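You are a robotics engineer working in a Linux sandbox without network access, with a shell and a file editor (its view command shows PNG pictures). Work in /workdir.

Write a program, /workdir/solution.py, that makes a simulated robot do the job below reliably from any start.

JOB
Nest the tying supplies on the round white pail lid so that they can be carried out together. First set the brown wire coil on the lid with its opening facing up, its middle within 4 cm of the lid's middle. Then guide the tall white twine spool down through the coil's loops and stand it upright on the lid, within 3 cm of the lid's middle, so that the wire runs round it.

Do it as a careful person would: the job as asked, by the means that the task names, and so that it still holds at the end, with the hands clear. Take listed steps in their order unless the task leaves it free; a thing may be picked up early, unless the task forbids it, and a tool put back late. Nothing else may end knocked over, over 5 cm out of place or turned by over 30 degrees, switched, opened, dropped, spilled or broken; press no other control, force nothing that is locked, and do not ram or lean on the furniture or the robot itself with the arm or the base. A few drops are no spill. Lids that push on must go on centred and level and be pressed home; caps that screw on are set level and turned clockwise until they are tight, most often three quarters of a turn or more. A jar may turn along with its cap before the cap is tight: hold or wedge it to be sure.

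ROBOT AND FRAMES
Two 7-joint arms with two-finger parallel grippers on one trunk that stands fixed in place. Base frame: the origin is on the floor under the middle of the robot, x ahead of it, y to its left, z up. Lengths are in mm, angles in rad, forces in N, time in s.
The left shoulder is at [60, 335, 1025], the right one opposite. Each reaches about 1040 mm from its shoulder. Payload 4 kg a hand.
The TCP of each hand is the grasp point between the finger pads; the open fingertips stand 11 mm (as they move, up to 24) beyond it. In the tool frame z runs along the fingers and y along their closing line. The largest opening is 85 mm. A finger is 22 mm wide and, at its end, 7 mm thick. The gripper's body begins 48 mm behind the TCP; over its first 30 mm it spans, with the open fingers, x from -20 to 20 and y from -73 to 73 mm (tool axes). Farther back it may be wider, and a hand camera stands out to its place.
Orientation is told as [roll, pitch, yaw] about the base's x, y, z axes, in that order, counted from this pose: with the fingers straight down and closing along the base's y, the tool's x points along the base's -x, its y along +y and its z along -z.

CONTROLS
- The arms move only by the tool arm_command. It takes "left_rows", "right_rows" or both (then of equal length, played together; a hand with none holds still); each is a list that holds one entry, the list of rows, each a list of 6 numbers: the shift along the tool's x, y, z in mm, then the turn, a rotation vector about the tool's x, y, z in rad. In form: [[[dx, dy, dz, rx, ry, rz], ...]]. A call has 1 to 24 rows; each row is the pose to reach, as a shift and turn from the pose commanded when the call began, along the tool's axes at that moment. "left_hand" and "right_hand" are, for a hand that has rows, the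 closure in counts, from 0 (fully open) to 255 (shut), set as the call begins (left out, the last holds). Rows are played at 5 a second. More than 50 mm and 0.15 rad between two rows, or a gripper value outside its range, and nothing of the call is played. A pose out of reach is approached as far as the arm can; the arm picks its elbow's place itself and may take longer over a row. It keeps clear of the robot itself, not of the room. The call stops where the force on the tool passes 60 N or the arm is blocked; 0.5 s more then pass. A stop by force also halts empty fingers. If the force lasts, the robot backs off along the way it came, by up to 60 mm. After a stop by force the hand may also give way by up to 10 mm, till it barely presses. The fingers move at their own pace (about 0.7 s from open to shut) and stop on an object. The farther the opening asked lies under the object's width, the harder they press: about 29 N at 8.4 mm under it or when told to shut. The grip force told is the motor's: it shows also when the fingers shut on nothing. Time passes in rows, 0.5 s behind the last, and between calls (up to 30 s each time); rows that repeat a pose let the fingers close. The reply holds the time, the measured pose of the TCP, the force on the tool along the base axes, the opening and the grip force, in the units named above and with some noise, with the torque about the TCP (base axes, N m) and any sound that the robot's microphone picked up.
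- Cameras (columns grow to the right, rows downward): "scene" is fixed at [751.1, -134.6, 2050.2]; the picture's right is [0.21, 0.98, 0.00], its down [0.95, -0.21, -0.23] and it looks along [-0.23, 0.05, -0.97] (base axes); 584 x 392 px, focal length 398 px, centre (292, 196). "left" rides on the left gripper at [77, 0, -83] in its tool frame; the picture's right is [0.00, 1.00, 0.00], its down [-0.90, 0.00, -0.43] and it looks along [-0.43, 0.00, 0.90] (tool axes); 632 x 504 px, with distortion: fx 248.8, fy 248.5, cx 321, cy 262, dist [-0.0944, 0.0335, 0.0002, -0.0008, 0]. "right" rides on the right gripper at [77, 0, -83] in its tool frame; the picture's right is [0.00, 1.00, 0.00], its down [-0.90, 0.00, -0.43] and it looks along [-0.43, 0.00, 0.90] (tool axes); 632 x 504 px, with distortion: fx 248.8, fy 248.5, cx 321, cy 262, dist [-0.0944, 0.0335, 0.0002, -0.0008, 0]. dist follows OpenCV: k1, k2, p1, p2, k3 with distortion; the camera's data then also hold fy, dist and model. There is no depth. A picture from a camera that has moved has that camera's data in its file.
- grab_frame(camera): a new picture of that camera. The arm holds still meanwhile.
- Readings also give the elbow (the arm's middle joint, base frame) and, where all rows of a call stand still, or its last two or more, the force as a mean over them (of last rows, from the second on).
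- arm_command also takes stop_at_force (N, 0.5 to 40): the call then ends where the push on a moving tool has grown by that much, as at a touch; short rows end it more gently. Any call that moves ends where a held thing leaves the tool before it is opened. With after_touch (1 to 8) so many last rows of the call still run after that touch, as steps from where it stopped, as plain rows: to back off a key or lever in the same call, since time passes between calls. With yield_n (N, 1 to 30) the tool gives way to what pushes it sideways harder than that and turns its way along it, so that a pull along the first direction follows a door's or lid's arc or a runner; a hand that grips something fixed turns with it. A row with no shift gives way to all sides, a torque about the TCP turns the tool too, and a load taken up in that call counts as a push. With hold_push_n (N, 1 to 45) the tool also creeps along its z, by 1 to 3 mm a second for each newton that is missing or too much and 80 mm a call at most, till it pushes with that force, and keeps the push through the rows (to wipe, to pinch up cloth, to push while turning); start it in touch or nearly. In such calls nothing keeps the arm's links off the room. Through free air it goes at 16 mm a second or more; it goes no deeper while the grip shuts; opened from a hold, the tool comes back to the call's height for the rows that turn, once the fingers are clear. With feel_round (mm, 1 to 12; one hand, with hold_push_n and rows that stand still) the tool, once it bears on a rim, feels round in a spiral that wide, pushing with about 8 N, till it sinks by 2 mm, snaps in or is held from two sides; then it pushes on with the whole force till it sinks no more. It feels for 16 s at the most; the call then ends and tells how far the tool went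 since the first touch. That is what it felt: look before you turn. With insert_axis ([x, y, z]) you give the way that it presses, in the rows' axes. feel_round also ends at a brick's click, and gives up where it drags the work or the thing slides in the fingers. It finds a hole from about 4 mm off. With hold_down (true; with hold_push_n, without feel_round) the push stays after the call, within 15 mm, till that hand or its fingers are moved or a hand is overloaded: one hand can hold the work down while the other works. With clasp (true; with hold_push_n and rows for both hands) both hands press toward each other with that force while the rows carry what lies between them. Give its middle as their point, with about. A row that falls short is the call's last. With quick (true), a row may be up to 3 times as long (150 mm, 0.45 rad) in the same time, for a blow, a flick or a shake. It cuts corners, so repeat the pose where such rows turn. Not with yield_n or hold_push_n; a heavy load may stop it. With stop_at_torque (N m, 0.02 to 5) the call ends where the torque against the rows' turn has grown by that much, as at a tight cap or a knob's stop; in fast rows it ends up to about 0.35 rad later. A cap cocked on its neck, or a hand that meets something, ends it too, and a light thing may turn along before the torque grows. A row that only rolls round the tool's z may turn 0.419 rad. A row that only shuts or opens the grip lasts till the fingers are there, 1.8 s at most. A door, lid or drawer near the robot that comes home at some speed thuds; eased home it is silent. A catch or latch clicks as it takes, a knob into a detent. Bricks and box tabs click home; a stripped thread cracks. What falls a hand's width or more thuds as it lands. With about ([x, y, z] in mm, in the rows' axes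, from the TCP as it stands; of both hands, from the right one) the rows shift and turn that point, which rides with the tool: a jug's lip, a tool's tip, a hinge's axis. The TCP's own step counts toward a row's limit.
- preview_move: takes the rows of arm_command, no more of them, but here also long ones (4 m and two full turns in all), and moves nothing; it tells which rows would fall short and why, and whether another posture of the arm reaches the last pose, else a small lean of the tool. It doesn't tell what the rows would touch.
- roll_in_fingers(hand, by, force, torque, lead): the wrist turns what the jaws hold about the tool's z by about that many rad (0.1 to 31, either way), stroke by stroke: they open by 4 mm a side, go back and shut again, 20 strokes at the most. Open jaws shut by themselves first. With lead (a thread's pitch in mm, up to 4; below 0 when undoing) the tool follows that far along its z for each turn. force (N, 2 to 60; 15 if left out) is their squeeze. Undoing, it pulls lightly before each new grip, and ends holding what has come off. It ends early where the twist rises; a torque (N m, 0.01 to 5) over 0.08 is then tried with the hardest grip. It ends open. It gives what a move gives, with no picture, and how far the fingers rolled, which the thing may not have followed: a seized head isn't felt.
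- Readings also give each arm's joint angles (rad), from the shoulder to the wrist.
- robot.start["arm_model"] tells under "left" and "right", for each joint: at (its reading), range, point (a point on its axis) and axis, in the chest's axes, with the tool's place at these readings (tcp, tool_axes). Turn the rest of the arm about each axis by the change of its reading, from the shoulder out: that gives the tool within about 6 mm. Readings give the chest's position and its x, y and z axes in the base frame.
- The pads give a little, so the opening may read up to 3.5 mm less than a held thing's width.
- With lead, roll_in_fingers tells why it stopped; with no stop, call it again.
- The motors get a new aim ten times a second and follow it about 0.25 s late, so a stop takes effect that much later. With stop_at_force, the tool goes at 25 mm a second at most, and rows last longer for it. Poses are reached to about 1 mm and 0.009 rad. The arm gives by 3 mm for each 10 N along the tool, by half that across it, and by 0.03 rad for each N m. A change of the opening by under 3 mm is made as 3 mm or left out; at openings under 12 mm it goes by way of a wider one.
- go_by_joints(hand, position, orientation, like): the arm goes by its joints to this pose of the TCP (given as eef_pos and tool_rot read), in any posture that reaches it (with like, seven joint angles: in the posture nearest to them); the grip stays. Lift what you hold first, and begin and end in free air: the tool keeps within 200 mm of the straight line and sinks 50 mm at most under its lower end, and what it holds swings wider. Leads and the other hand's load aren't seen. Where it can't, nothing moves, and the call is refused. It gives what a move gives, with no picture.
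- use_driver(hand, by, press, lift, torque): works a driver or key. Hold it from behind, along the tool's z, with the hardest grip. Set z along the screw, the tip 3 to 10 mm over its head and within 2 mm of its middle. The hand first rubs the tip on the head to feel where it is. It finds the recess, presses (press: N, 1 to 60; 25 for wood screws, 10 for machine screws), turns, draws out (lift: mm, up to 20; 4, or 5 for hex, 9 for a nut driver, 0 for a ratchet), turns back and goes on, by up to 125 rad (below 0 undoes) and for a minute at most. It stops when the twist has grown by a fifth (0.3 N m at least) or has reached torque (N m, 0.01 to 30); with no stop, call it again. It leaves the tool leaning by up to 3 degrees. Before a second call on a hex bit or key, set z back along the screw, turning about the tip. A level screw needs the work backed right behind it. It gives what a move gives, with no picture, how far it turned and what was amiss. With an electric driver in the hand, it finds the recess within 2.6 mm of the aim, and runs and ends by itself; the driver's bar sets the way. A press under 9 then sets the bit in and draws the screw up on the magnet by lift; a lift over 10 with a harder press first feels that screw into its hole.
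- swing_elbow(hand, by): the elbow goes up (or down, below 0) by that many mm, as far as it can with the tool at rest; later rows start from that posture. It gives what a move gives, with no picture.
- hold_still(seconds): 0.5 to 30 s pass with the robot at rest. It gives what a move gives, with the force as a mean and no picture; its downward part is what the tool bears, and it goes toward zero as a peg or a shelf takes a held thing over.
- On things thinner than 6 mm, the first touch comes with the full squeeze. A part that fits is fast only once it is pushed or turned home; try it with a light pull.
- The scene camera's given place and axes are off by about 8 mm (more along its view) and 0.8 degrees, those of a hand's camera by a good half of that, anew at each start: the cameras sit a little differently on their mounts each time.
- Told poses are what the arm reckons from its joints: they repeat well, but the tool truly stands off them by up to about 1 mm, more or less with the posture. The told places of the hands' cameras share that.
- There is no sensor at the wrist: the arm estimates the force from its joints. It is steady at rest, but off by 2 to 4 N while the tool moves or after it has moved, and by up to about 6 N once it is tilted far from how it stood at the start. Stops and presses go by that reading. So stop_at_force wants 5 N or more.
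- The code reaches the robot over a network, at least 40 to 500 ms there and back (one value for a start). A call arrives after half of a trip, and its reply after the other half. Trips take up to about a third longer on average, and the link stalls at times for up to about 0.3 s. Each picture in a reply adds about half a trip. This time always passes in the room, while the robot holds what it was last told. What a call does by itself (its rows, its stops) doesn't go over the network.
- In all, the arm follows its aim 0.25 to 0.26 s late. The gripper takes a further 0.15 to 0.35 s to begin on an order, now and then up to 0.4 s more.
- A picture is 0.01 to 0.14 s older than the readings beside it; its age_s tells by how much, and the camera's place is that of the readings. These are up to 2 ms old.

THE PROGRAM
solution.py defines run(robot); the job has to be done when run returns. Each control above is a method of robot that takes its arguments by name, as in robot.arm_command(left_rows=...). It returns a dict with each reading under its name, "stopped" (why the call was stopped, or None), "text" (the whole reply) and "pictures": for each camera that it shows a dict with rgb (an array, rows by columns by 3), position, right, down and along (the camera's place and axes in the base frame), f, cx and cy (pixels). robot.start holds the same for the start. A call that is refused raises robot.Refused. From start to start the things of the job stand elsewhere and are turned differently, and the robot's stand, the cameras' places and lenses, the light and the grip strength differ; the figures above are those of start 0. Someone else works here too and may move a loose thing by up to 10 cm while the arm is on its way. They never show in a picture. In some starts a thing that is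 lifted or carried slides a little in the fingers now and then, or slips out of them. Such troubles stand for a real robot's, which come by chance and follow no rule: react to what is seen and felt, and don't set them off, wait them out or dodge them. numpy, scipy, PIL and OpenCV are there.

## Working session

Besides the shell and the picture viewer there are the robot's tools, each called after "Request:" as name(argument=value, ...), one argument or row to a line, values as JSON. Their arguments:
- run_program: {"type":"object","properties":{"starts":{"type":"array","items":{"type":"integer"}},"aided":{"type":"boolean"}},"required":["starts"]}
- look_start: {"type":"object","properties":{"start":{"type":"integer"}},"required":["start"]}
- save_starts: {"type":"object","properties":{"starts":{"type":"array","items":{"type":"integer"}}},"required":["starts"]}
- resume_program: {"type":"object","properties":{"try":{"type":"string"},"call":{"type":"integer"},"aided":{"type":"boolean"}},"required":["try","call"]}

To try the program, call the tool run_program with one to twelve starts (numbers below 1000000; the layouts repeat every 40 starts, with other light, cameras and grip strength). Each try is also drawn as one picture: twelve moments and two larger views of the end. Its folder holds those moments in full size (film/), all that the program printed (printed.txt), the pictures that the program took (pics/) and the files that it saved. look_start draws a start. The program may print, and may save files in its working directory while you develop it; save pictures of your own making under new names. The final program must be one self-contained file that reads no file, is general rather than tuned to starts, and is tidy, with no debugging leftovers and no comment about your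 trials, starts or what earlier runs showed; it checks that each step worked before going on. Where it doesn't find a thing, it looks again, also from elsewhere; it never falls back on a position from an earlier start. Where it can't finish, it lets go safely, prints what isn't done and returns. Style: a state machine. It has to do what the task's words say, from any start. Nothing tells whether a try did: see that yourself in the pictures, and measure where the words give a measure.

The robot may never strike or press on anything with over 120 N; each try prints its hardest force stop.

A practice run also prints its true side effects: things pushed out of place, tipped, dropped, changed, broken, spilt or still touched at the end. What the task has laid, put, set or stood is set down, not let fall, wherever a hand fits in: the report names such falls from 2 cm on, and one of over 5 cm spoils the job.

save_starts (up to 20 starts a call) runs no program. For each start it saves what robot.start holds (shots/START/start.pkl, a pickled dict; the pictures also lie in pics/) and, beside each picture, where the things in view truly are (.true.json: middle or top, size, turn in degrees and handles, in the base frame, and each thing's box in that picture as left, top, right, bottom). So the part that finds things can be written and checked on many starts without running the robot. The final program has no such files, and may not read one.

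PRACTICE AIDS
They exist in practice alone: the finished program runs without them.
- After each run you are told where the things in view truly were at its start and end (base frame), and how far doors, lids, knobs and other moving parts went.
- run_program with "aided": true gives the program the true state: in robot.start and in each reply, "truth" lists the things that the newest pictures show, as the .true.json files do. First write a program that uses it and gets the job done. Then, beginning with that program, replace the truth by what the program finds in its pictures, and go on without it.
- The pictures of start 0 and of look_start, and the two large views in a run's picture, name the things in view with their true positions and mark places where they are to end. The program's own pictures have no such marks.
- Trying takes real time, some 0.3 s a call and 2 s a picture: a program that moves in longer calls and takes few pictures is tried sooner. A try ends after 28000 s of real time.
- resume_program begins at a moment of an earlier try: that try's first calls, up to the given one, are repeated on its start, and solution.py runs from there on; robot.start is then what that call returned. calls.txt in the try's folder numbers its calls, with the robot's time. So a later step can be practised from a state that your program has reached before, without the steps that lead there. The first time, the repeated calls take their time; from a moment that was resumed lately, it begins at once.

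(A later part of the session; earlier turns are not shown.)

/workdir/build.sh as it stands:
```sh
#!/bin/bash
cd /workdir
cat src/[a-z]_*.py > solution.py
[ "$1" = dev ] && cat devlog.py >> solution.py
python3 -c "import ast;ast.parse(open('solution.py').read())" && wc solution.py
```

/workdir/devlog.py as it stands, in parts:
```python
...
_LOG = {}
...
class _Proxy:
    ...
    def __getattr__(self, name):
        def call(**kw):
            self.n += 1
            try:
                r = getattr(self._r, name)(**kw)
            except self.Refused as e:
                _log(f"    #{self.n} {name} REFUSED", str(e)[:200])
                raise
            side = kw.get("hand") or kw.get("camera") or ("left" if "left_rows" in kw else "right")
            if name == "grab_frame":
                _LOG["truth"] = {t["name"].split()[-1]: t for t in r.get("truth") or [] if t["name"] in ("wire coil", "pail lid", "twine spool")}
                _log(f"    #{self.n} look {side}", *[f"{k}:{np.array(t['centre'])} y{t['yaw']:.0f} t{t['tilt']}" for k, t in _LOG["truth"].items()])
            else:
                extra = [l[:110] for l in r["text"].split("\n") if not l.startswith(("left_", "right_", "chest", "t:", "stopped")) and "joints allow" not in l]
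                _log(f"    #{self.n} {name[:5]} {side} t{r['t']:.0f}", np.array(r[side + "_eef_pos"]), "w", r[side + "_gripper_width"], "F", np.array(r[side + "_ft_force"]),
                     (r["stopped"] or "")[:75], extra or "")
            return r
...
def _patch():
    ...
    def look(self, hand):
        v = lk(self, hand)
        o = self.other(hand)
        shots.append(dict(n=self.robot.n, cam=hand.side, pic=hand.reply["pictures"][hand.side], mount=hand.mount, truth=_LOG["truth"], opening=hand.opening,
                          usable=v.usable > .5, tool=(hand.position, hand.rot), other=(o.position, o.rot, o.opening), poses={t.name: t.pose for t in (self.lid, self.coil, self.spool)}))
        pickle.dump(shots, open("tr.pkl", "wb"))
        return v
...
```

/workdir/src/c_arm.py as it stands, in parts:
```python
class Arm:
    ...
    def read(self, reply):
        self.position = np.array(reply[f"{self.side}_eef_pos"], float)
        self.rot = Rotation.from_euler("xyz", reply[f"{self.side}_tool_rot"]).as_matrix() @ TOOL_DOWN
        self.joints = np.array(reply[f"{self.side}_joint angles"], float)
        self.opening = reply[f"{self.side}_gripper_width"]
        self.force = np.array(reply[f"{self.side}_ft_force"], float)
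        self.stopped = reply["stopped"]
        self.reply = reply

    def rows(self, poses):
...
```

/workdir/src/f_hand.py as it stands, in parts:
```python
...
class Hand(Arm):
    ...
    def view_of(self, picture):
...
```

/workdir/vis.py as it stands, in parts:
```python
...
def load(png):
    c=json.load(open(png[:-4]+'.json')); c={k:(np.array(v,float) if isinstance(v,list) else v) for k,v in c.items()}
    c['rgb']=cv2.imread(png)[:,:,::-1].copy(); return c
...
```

View /workdir/a.png

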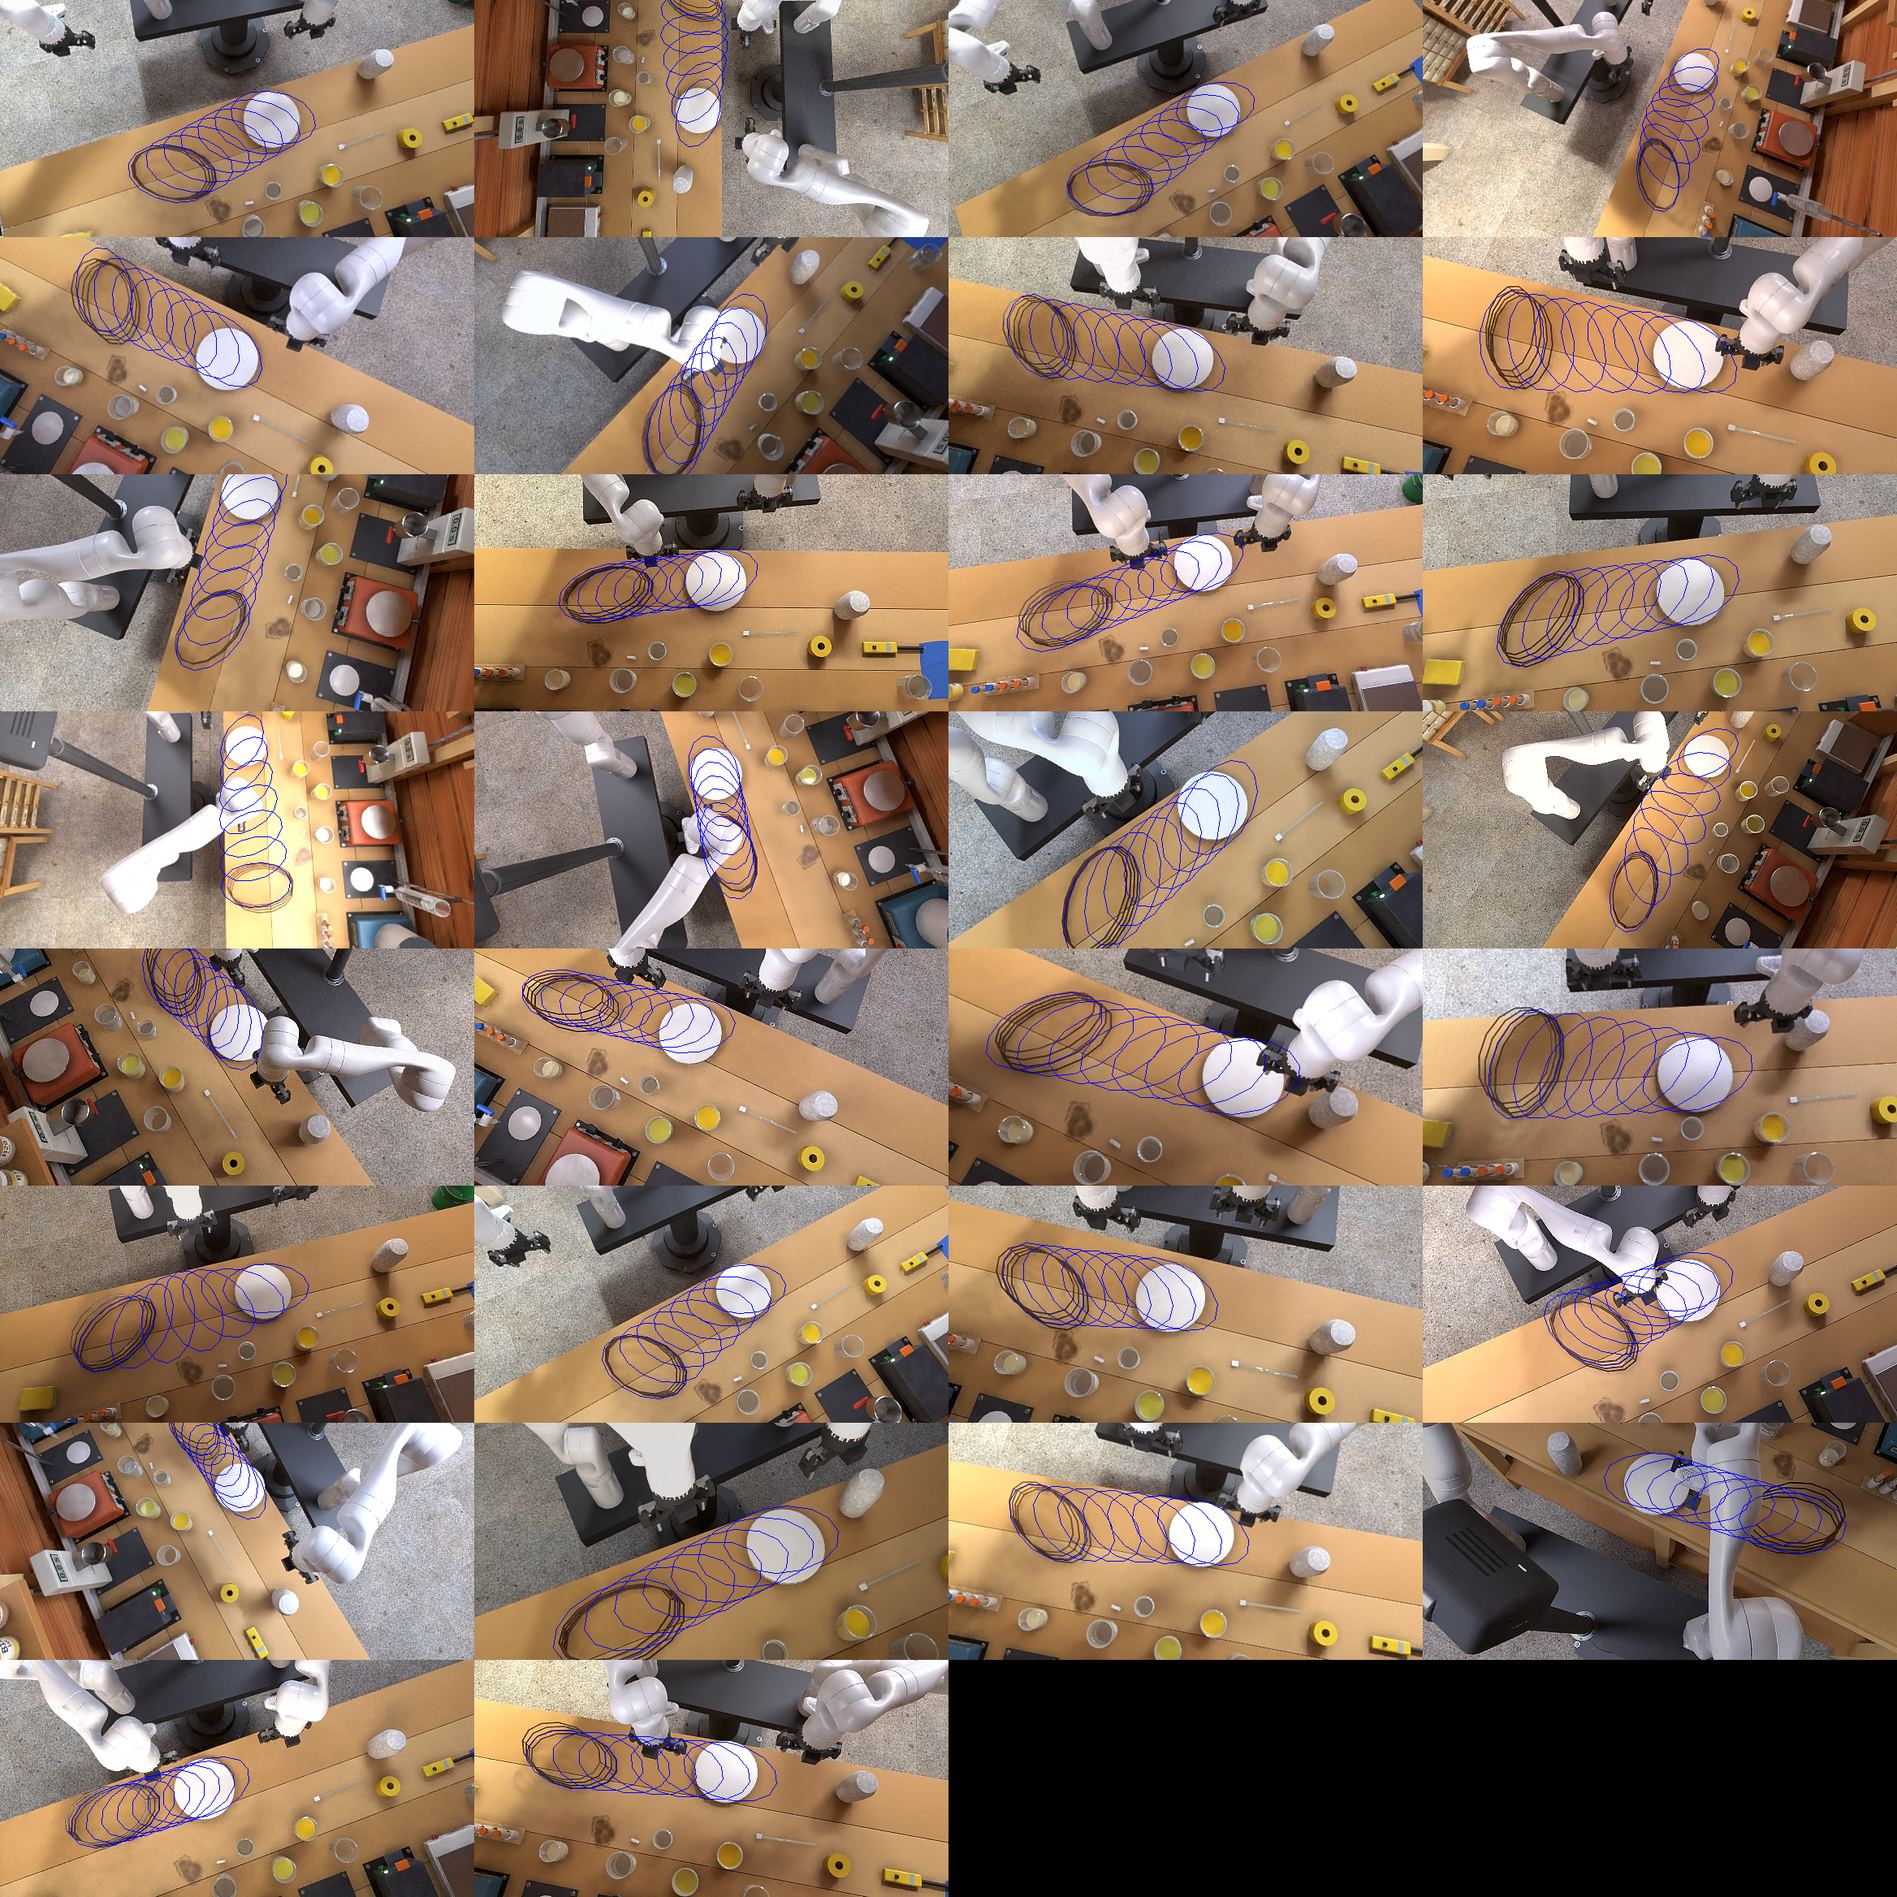

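Request:
run_program(
  starts=[0,13],
  aided=true,
)

```text
start 0: the program crashed; ended at 5 s after 2 calls; force stops 0; side effects: none; picture: runs/008_start0/film.png
truly, at the start (base frame, mm): wire coil middle [759.0, -362.0, 933.0], turned 66.0 degrees; pail lid middle [649.0, 17.0, 872.0], turned -75.0 degrees; twine spool middle [545.0, 413.0, 947.0], turned -122.0 degrees
truly, at the end (base frame, mm): wire coil middle [759.0, -362.0, 933.0], turned 66.0 degrees; pail lid middle [649.0, 17.0, 872.0], turned -75.0 degrees; twine spool middle [545.0, 413.0, 947.0], turned -122.0 degrees; glass stirring rod middle [789.0, 322.0, 864.0], turned -173.0 degrees; tag roll middle [820.0, 478.0, 885.0], turned -175.0 degrees; fuel beaker middle [878.0, 162.0, 908.0], turned -85.0 degrees
Traceback (most recent call last):
  File "solution.py", line 1149, in run
    Job(_Proxy(robot)).run()
    ~~~~~~~~~~~~~~~~~~~~~~^^
  File "solution.py", line 822, in run
    state = state()
  File "solution.py", line 1111, in g
    return f(self)
  File "solution.py", line 929, in find_lid
    seen = self.take_post(hand) and self.lid.see_again(self.look(hand), None)
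                                                       ~~~~~~~~~^^^^^^
  File "solution.py", line 1125, in look
    v = lk(self, hand)
  File "solution.py", line 840, in look
    view = hand.look()
  File "solution.py", line 592, in look
    self.read(self.robot.grab_frame(camera=self.side))
    ~~~~~~~~~^^^^^^^^^^^^^^^^^^^^^^^^^^^^^^^^^^^^^^^^^
  File "solution.py", line 153, in read
    self.position = np.array(reply[f"{self.side}_eef_pos"], float)
                             ~~~~~^^^^^^^^^^^^^^^^^^^^^^^^
KeyError: 'left_eef_pos'

start 13: the program crashed; ended at 16 s after 2 calls; force stops 0; side effects: none; picture: runs/008_start13/film.png
truly, at the start (base frame, mm): wire coil middle [419.0, -110.0, 933.0], turned -86.0 degrees; pail lid middle [434.0, 196.0, 872.0], turned -95.0 degrees; twine spool middle [456.0, 463.0, 947.0], turned 76.0 degrees; tag roll middle [599.0, 516.0, 885.0], turned -173.0 degrees; glass stirring rod middle [573.0, 359.0, 864.0], turned -171.0 degrees; acidity meter switch middle [578.0, 692.0, 886.0], slid to -0.0 (shut 0.0, open 12.0); lye beaker middle [681.0, 2.0, 895.0], turned -83.0 degrees; acidity meter middle [570.0, 762.0, 871.0], turned -173.0 degrees; fuel beaker middle [667.0, 202.0, 908.0], turned -83.0 degrees; magnetic stir bar middle [711.0, -85.0, 864.0], turned -93.0 degrees; oil beaker middle [769.0, 103.0, 908.0], turned -83.0 degrees
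truly, at the end (base frame, mm): wire coil middle [419.0, -110.0, 933.0], turned -86.0 degrees; pail lid middle [434.0, 196.0, 872.0], turned -95.0 degrees; twine spool middle [456.0, 463.0, 947.0], turned 76.0 degrees; lye beaker middle [681.0, 2.0, 895.0], turned -83.0 degrees; tag roll middle [599.0, 516.0, 885.0], turned -173.0 degrees; glass stirring rod middle [573.0, 359.0, 864.0], turned -171.0 degrees; fuel beaker middle [667.0, 202.0, 908.0], turned -83.0 degrees; magnetic stir bar middle [711.0, -85.0, 864.0], turned -93.0 degrees; acidity meter middle [570.0, 762.0, 871.0], turned -173.0 degrees; oil beaker middle [769.0, 103.0, 908.0], turned -83.0 degrees
truly, parts that move: acidity meter switch slides from 0 (shut) to 12 (open) mm: -0 at the start, -0 to -0 on the way, -0 at the end
Traceback (most recent call last):
  File "solution.py", line 1149, in run
    Job(_Proxy(robot)).run()
    ~~~~~~~~~~~~~~~~~~~~~~^^
  File "solution.py", line 822, in run
    state = state()
  File "solution.py", line 1111, in g
    return f(self)
  File "solution.py", line 929, in find_lid
    seen = self.take_post(hand) and self.lid.see_again(self.look(hand), None)
                                                       ~~~~~~~~~^^^^^^
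  File "solution.py", line 1125, in look
    v = lk(self, hand)
  File "solution.py", line 840, in look
    view = hand.look()
  File "solution.py", line 592, in look
    self.read(self.robot.grab_frame(camera=self.side))
    ~~~~~~~~~^^^^^^^^^^^^^^^^^^^^^^^^^^^^^^^^^^^^^^^^^
  File "solution.py", line 153, in read
    self.position = np.array(reply[f"{self.side}_eef_pos"], float)
                             ~~~~~^^^^^^^^^^^^^^^^^^^^^^^^
KeyError: 'left_eef_pos'
```

```bash
cd /workdir && python3 - <<'E'
s=open('src/f_hand.py').read()
s=s.replace('''        self.read(self.robot.grab_frame(camera=self.side))
        return self.view_of(self.reply["pictures"][self.side])''','''        return self.view_of(self.robot.grab_frame(camera=self.side)["pictures"][self.side])''')
open('src/f_hand.py','w').write(s)
s=open('devlog.py').read()
s=s.replace('''            if name == "grab_frame":
''','''            if name == "grab_frame":
                _LOG["pic"] = r["pictures"][side]
''').replace('pic=hand.reply["pictures"][hand.side]','pic=_LOG["pic"]')
open('devlog.py','w').write(s)
s=open('src/c_arm.py').read()
s=s.replace('''        self.force = np.array(reply[f"{self.side}_ft_force"], float)
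''','').replace('''        self.reply = reply
''','')
open('src/c_arm.py','w').write(s)
E
./build.sh dev
```

```text
 1147  6189 52626 solution.py
```

Request:
run_program(
  starts=[0],
  aided=true,
)

```text
start 0: the program ran to its end; ended at 250 s after 104 calls; force stops 0; side effects: none; picture: runs/009_start0/film.png
truly, at the start (base frame, mm): wire coil middle [759.0, -362.0, 933.0], turned 66.0 degrees; pail lid middle [649.0, 17.0, 872.0], turned -75.0 degrees; twine spool middle [545.0, 413.0, 947.0], turned -122.0 degrees
truly, at the end (base frame, mm): wire coil middle [649.0, 18.0, 957.0], turned 67.0 degrees; pail lid middle [649.0, 17.0, 872.0], turned -75.0 degrees; twine spool middle [647.0, 15.0, 971.0], turned -122.0 degrees; glass stirring rod middle [789.0, 322.0, 864.0], turned -173.0 degrees; tag roll middle [820.0, 478.0, 885.0], turned -175.0 degrees; fuel beaker middle [878.0, 162.0, 908.0], turned -85.0 degrees
truly, parts that move: tube spinner switch turns from 0 (shut) to 70 (open) degrees: 0 at the start, 0 to 0 on the way, 0 at the end; stirrer hotplate stir switch turns from 0 (shut) to 70 (open) degrees: 0 at the start, 0 to 0 on the way, 0 at the end; stirrer hotplate heat dial turns from 0 (shut) to 140 (open) degrees: 0 at the start, 0 to 0 on the way, 0 at the end; acidity meter switch slides from 0 (shut) to 12 (open) mm: -0 at the start, -0 to -0 on the way, -0 at the end
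Not done: the spool does not stand inside the coil; step 'find_load' failed too often for the spool.
```

```bash
cd /workdir && head -120 runs/009_start0/log.txt | cut -c1-200 | sed 's/  */ /g'
```

```text
SURVEY coil right
FIND_LID coil right
 #1 go_by left t5 [ 540.3 294. 1126.3] w 85.2 F [ 1.1 -2. 1.5] 
 #2 look left coil:[ 759. -362. 933.] y66 t0 lid:[649. 17. 872.] y-75 t0 spool:[545. 413. 947.] y-122 t0
 see lid (650,16,860 l0 h1) a0.99 s89 
FIND_LOAD coil right
 #3 arm_c right t7 [ 295.7 -539.7 1150.2] w 85.2 F [-1. 1.4 -0.3] 
 #4 go_by right t14 [ 545.1 -352. 1134.2] w 85.2 F [-1. 1.9 0. ] 
 #5 look right coil:[ 759. -362. 933.] y66 t0 lid:[649. 17. 872.] y-75 t0 spool:[545. 413. 947.] y-122 t0
 see coil (760,-361,861 l0 h66) a0.98 s161 
CHOOSE_GRIP coil right
 plan (array([-57.2, -69.3, 73.1]), array([ 0.4, -0.3, -0.9]), 0, array([-0.4, 0.7, -0.1, 0.7, -0.3, 1.5, 1.2]))
APPROACH coil right
 #6 go_by right t20 [ 701.9 -453.2 1150.3] w 85.2 F [-1. 0.5 1.2] 
 #7 arm_c right t22 [ 761.7 -465.1 1027.6] w 85.2 F [-2.6 0.6 2.5] 
 #8 look right coil:[ 759. -362. 933.] y66 t0 lid:[649. 17. 872.] y-75 t0 spool:[545. 413. 947.] y-122 t0
 see coil (759,-361,862 l0 h66) a0.98 s83 
 #9 arm_c right t24 [ 781.9 -452.2 981. ] w 85.2 F [-0.1 -1. 1.8] 
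 #10 look right coil:[ 759. -362. 933.] y66 t0 lid:[649. 17. 872.] y-75 t0 spool:[545. 413. 947.] y-122 t0
 see coil (759,-360,861 l0 h66) a0.98 s58 
 #11 arm_c right t26 [ 780. -451.8 979.4] w 52.4 F [-0.8 -0.2 1.9] 
 #12 arm_c right t29 [ 799.7 -440.3 933.3] w 52.4 F [-0.7 2.8 0.7] 
PICK_UP coil right
 #13 look right coil:[ 759. -362. 933.] y66 t0 lid:[649. 17. 872.] y-75 t0 spool:[545. 413. 947.] y-122 t0
 #14 arm_c right t31 [ 799.6 -440.5 934.3] w 4.8 F [-0.5 2.1 1.2] 
 #15 arm_c right t32 [ 800.1 -440.6 986.8] w 4.8 F [-0.5 1.4 -1.8] 
CARRY coil right
 #16 look left coil:[ 759. -362. 984.] y67 t1 lid:[649. 17. 872.] y-75 t0 spool:[545. 413. 947.] y-122 t0
 see lid (650,16,860 l0 h-0) a0.94 s85 
 plan (array([-57.2, -69.3, 73.1]), array([ 0.4, -0.3, -0.9]), 0, array([-0.3, 0.9, -0.1, 0.7, -0.3, 1.2, 1.2]))
 #17 arm_c right t37 [690.4 -64. 988.9] w 4.8 F [-1.1 0.3 -0.7] 
ALIGN coil right
 #18 look left coil:[650. 15. 986.] y67 t0 lid:[649. 17. 872.] y-75 t0 spool:[545. 413. 947.] y-122 t0
 see lid (650,16,860 l0 h-2) a0.76 s68 
 see coil (652,11,914 l1 h67) a0.99 s141 
 #19 arm_c right t38 [688.8 -60.5 987.3] w 4.8 F [-1.4 1.1 -2.1] 
 #20 look left coil:[648. 18. 987.] y67 t0 lid:[649. 17. 872.] y-75 t0 spool:[545. 413. 947.] y-122 t0
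 see lid (650,16,860 l0 h1) a0.77 s69 
 see coil (650,16,915 l0 h67) a0.99 s144 
SET_DOWN coil right
 #21 arm_c right t40 [689.5 -61.2 983.3] w 4.8 F [-0.6 1.8 -3. ] 
 #22 arm_c right t42 [689.6 -60.6 958. ] w 4.8 F [-0.6 -0.2 -0.2] stopped in row 10 (right hand): the force on the tool changed by as much as 
 #23 arm_c right t44 [688.8 -59.9 958.1] w 52.0 F [-0.6 1.2 1. ] 
 #24 arm_c right t47 [ 650.8 -86. 1052.4] w 52.0 F [-0.7 0.3 2.4] 
 #25 arm_c right t48 [ 650.8 -85.7 1052.3] w 85.2 F [-0.7 0.1 2.4] 
 #26 arm_c right t50 [ 605.9 -104.4 1150.7] w 85.2 F [-1. 1.8 1.7] 
CHECK coil right
 #27 go_by right t54 [ 540.4 -264.2 1125.3] w 85.2 F [-0.2 2.3 2.7] 
 #28 look left coil:[649. 18. 957.] y67 t0 lid:[649. 17. 872.] y-75 t0 spool:[545. 413. 947.] y-122 t0
 see lid (650,17,860 l0 h-3) a0.73 s66 
 see coil (651,16,884 l0 h67) a0.99 s160 
FIND_LOAD spool right
 #29 go_by left t61 [ 369.1 378.9 1125.6] w 85.2 F [-1.1 -1.7 -1.7] 
 #30 look left coil:[649. 18. 957.] y67 t0 lid:[649. 17. 872.] y-75 t0 spool:[545. 413. 947.] y-122 t0
 see spool (547,413,860 l0 h-2) a1.00 s90 
CHOOSE_GRIP spool right
 plan (array([ 0., 0., 137.]), array([ 0.4, -0.2, -0.9]), 0, array([-0.7, 0. , -0.1, 1.6, -0.5, 1.3, 1.2]))
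APPROACH spool left
 #31 go_by left t66 [ 472.1 432.1 1150.4] w 85.2 F [ 0.4 -2.7 1.7] 
 #32 arm_c left t68 [ 501.9 439.2 1087.4] w 85.2 F [-1.2 -2. 1.1] 
 #33 look left coil:[649. 18. 957.] y67 t0 lid:[649. 17. 872.] y-75 t0 spool:[545. 413. 947.] y-122 t0
 see spool (546,413,860 l0 h1) a0.94 s85 
 #34 arm_c left t69 [ 519.4 426.2 1049.2] w 85.2 F [-1.4 -2.6 1.1] 
 #35 look left coil:[649. 18. 957.] y67 t0 lid:[649. 17. 872.] y-75 t0 spool:[545. 413. 947.] y-122 t0
 see spool (545,413,860 l0 h2) a0.87 s78 
 #36 arm_c left t70 [ 518.2 426.4 1049.7] w 85.2 F [-0.2 0.6 3. ] 
 #37 arm_c left t74 [545.8 413.1 996.8] w 85.2 F [-0.6 0.6 -0.6] 
PICK_UP spool left
 #38 look left coil:[649. 18. 957.] y67 t0 lid:[649. 17. 872.] y-75 t0 spool:[545. 413. 947.] y-122 t0
 #39 arm_c left t76 [545.5 413.2 997.3] w 79.6 F [-0.7 -0.3 3.1] 
 #40 arm_c left t79 [ 546. 415.3 1192.3] w 79.6 F [-0.1 -0.5 -2.2] 
CARRY spool left
 #41 look right coil:[649. 18. 957.] y67 t0 lid:[649. 17. 872.] y-75 t0 spool:[ 546. 414. 1143.] y-122 t1
 see lid (648,16,860 l0 h2) a0.54 s49 
 plan (array([ 0., 0., 137.]), array([ 0.4, -0.2, -0.9]), 0, array([-0.5, 0.2, -0.1, 1.4, -0.4, 1.3, 0.9]))
 #42 arm_c left t84 [ 647.7 15.7 1193.2] w 79.6 F [ 1.5 -1.6 -2.1] 
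ALIGN spool left
 #43 look right coil:[649. 18. 957.] y67 t0 lid:[649. 17. 872.] y-75 t0 spool:[ 647. 15. 1144.] y-122 t1
 see lid (648,16,860 l0 h-3) a0.68 s61 
SET_DOWN spool left
 #44 arm_c left t91 [ 647.5 17. 1047.1] w 79.6 F [-1.8 -0.8 -1.5] 
 #45 arm_c left t94 [ 647.4 16.3 1021.5] w 79.6 F [-1.6 -2.4 2.5] stopped in row 10 (left hand): the force on the tool changed by as much as 
 #46 arm_c left t95 [ 647.4 16.2 1021.5] w 85.2 F [-1.6 -2.3 2.6] 
 #47 arm_c left t98 [ 600.2 39.5 1112.8] w 85.2 F [ 0.2 -2.4 0.3] 
 #48 arm_c left t99 [ 600.3 39.3 1112.3] w 85.2 F [ 0.1 -2.7 0. ] 
 #49 arm_c left t100 [ 583.5 47.9 1150.5] w 85.2 F [-1.1 -2.5 0.7] 
CHECK spool left
 #50 go_by left t107 [ 538.6 297.1 1125.3] w 85.2 F [-1.5 -1.7 1.1] 
 #51 look right coil:[649. 18. 957.] y67 t0 lid:[649. 17. 872.] y-75 t0 spool:[647. 15. 971.] y-122 t0
 see lid (648,16,860 l0 h-4) a0.46 s41 NO
 see lid (648,16,860 l0 h17) a0.57 s51 
 see coil (649,20,885 l0 h67) a0.66 s96 
 #52 look right coil:[649. 18. 957.] y67 t0 lid:[649. 17. 872.] y-75 t0 spool:[647. 15. 971.] y-122 t0
 see lid (675,96,860 l0 h2) a0.21 s19 NO
 see lid (648,16,860 l0 h15) a0.56 s50 
 see spool (648,19,884 l0 h12) a0.83 s19 NO
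 see spool (648,19,884 l0 h-2) a1.00 s23 NO
 see spool (648,19,884 l0 h12) a0.83 s19 NO
 #53 look left coil:[649. 18. 957.] y67 t0 lid:[649. 17. 872.] y-75 t0 spool:[647. 15. 971.] y-122 t0
 see lid (650,16,860 l0 h-5) a0.48 s43 NO
 see lid (651,16,860 l0 h12) a0.59 s53 
 see spool (649,11,884 l0 h8) a1.00 s35 NO
 see spool (649,11,884 l0 h-3) a1.00 s36 NO
 see spool (649,11,884 l0 h8) a1.00 s35 NO
FIND_LOAD spool left
 #54 go_by right t115 [ 463.4 -92.3 1134.3] w 85.2 F [-0.7 0.2 1.3] 
 #55 look right coil:[649. 18. 957.] y67 t0 lid:[649. 17. 872.] y-75 t0 spool:[647. 15. 971.] y-122 t0
 see spool (648,17,885 l0 h-18) a0.62 s56 
CHOOSE_GRIP spool left
 #56 go_by right t122 [ 542. -264.1 1125.3] w 85.2 F [-1.4 3.6 2.1] 
 plan (array([ 0., 0., 137.]), array([ 0.5, 0. , -0.9]), 0, array([ 0.6, 0.3, 0.1, 1.3, 0.2, 1.1, -0.4]))
APPROACH spool left
 #57 go_by left t129 [ 581.3 39.7 1149.8] w 85.2 F [ 1.2 0.3 -0.2] 
 #58 arm_c left t130 [ 597.9 29.8 1112.1] w 85.2 F [-1.5 -0.2 -0.5] 
 #59 look left coil:[649. 18. 957.] y67 t0 lid:[649. 17. 872.] y-75 t0 spool:[647. 15. 971.] y-122 t0
 see spool (634,39,884 l0 h4) a0.29 s26 NO
 see spool (649,17,885 l0 h-9) a0.09 s8 NO
BACK_OFF spool left
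 #60 arm_c left t132 [ 597.4 30. 1112.7] w 85.2 F [-1.7 -0.3 -0.3] 
 #61 arm_c left t134 [ 547. 44.5 1204.4] w 85.2 F [ 1.5 -1.3 -0.1] 
```

```bash
cd /workdir && cat > show.py <<'E'
# show.py run n1 n2 ... -> a.png (cropped to option), with model overlays off
import sys,pickle,cv2,numpy as np
TR={r['n']:r for r in pickle.load(open(f'runs/{sys.argv[1]}/tr.pkl','rb'))}
ims=[]
for n in map(int,sys.argv[2:]):
    im=np.asarray(TR[n]['pic']['rgb'])[:,:,2::-1].copy(); cv2.putText(im,str(n),(5,490),0,.8,(0,255,0),2); ims.append(im)
c=min(3,len(ims))
while len(ims)%c: ims.append(ims[0]*0)
cv2.imwrite('a.png',np.vstack([np.hstack(ims[k:k+c]) for k in range(0,len(ims),c)]))
E
python3 show.py 009_start0 18 52 53 55 59 38
```

```text
(no output)
```

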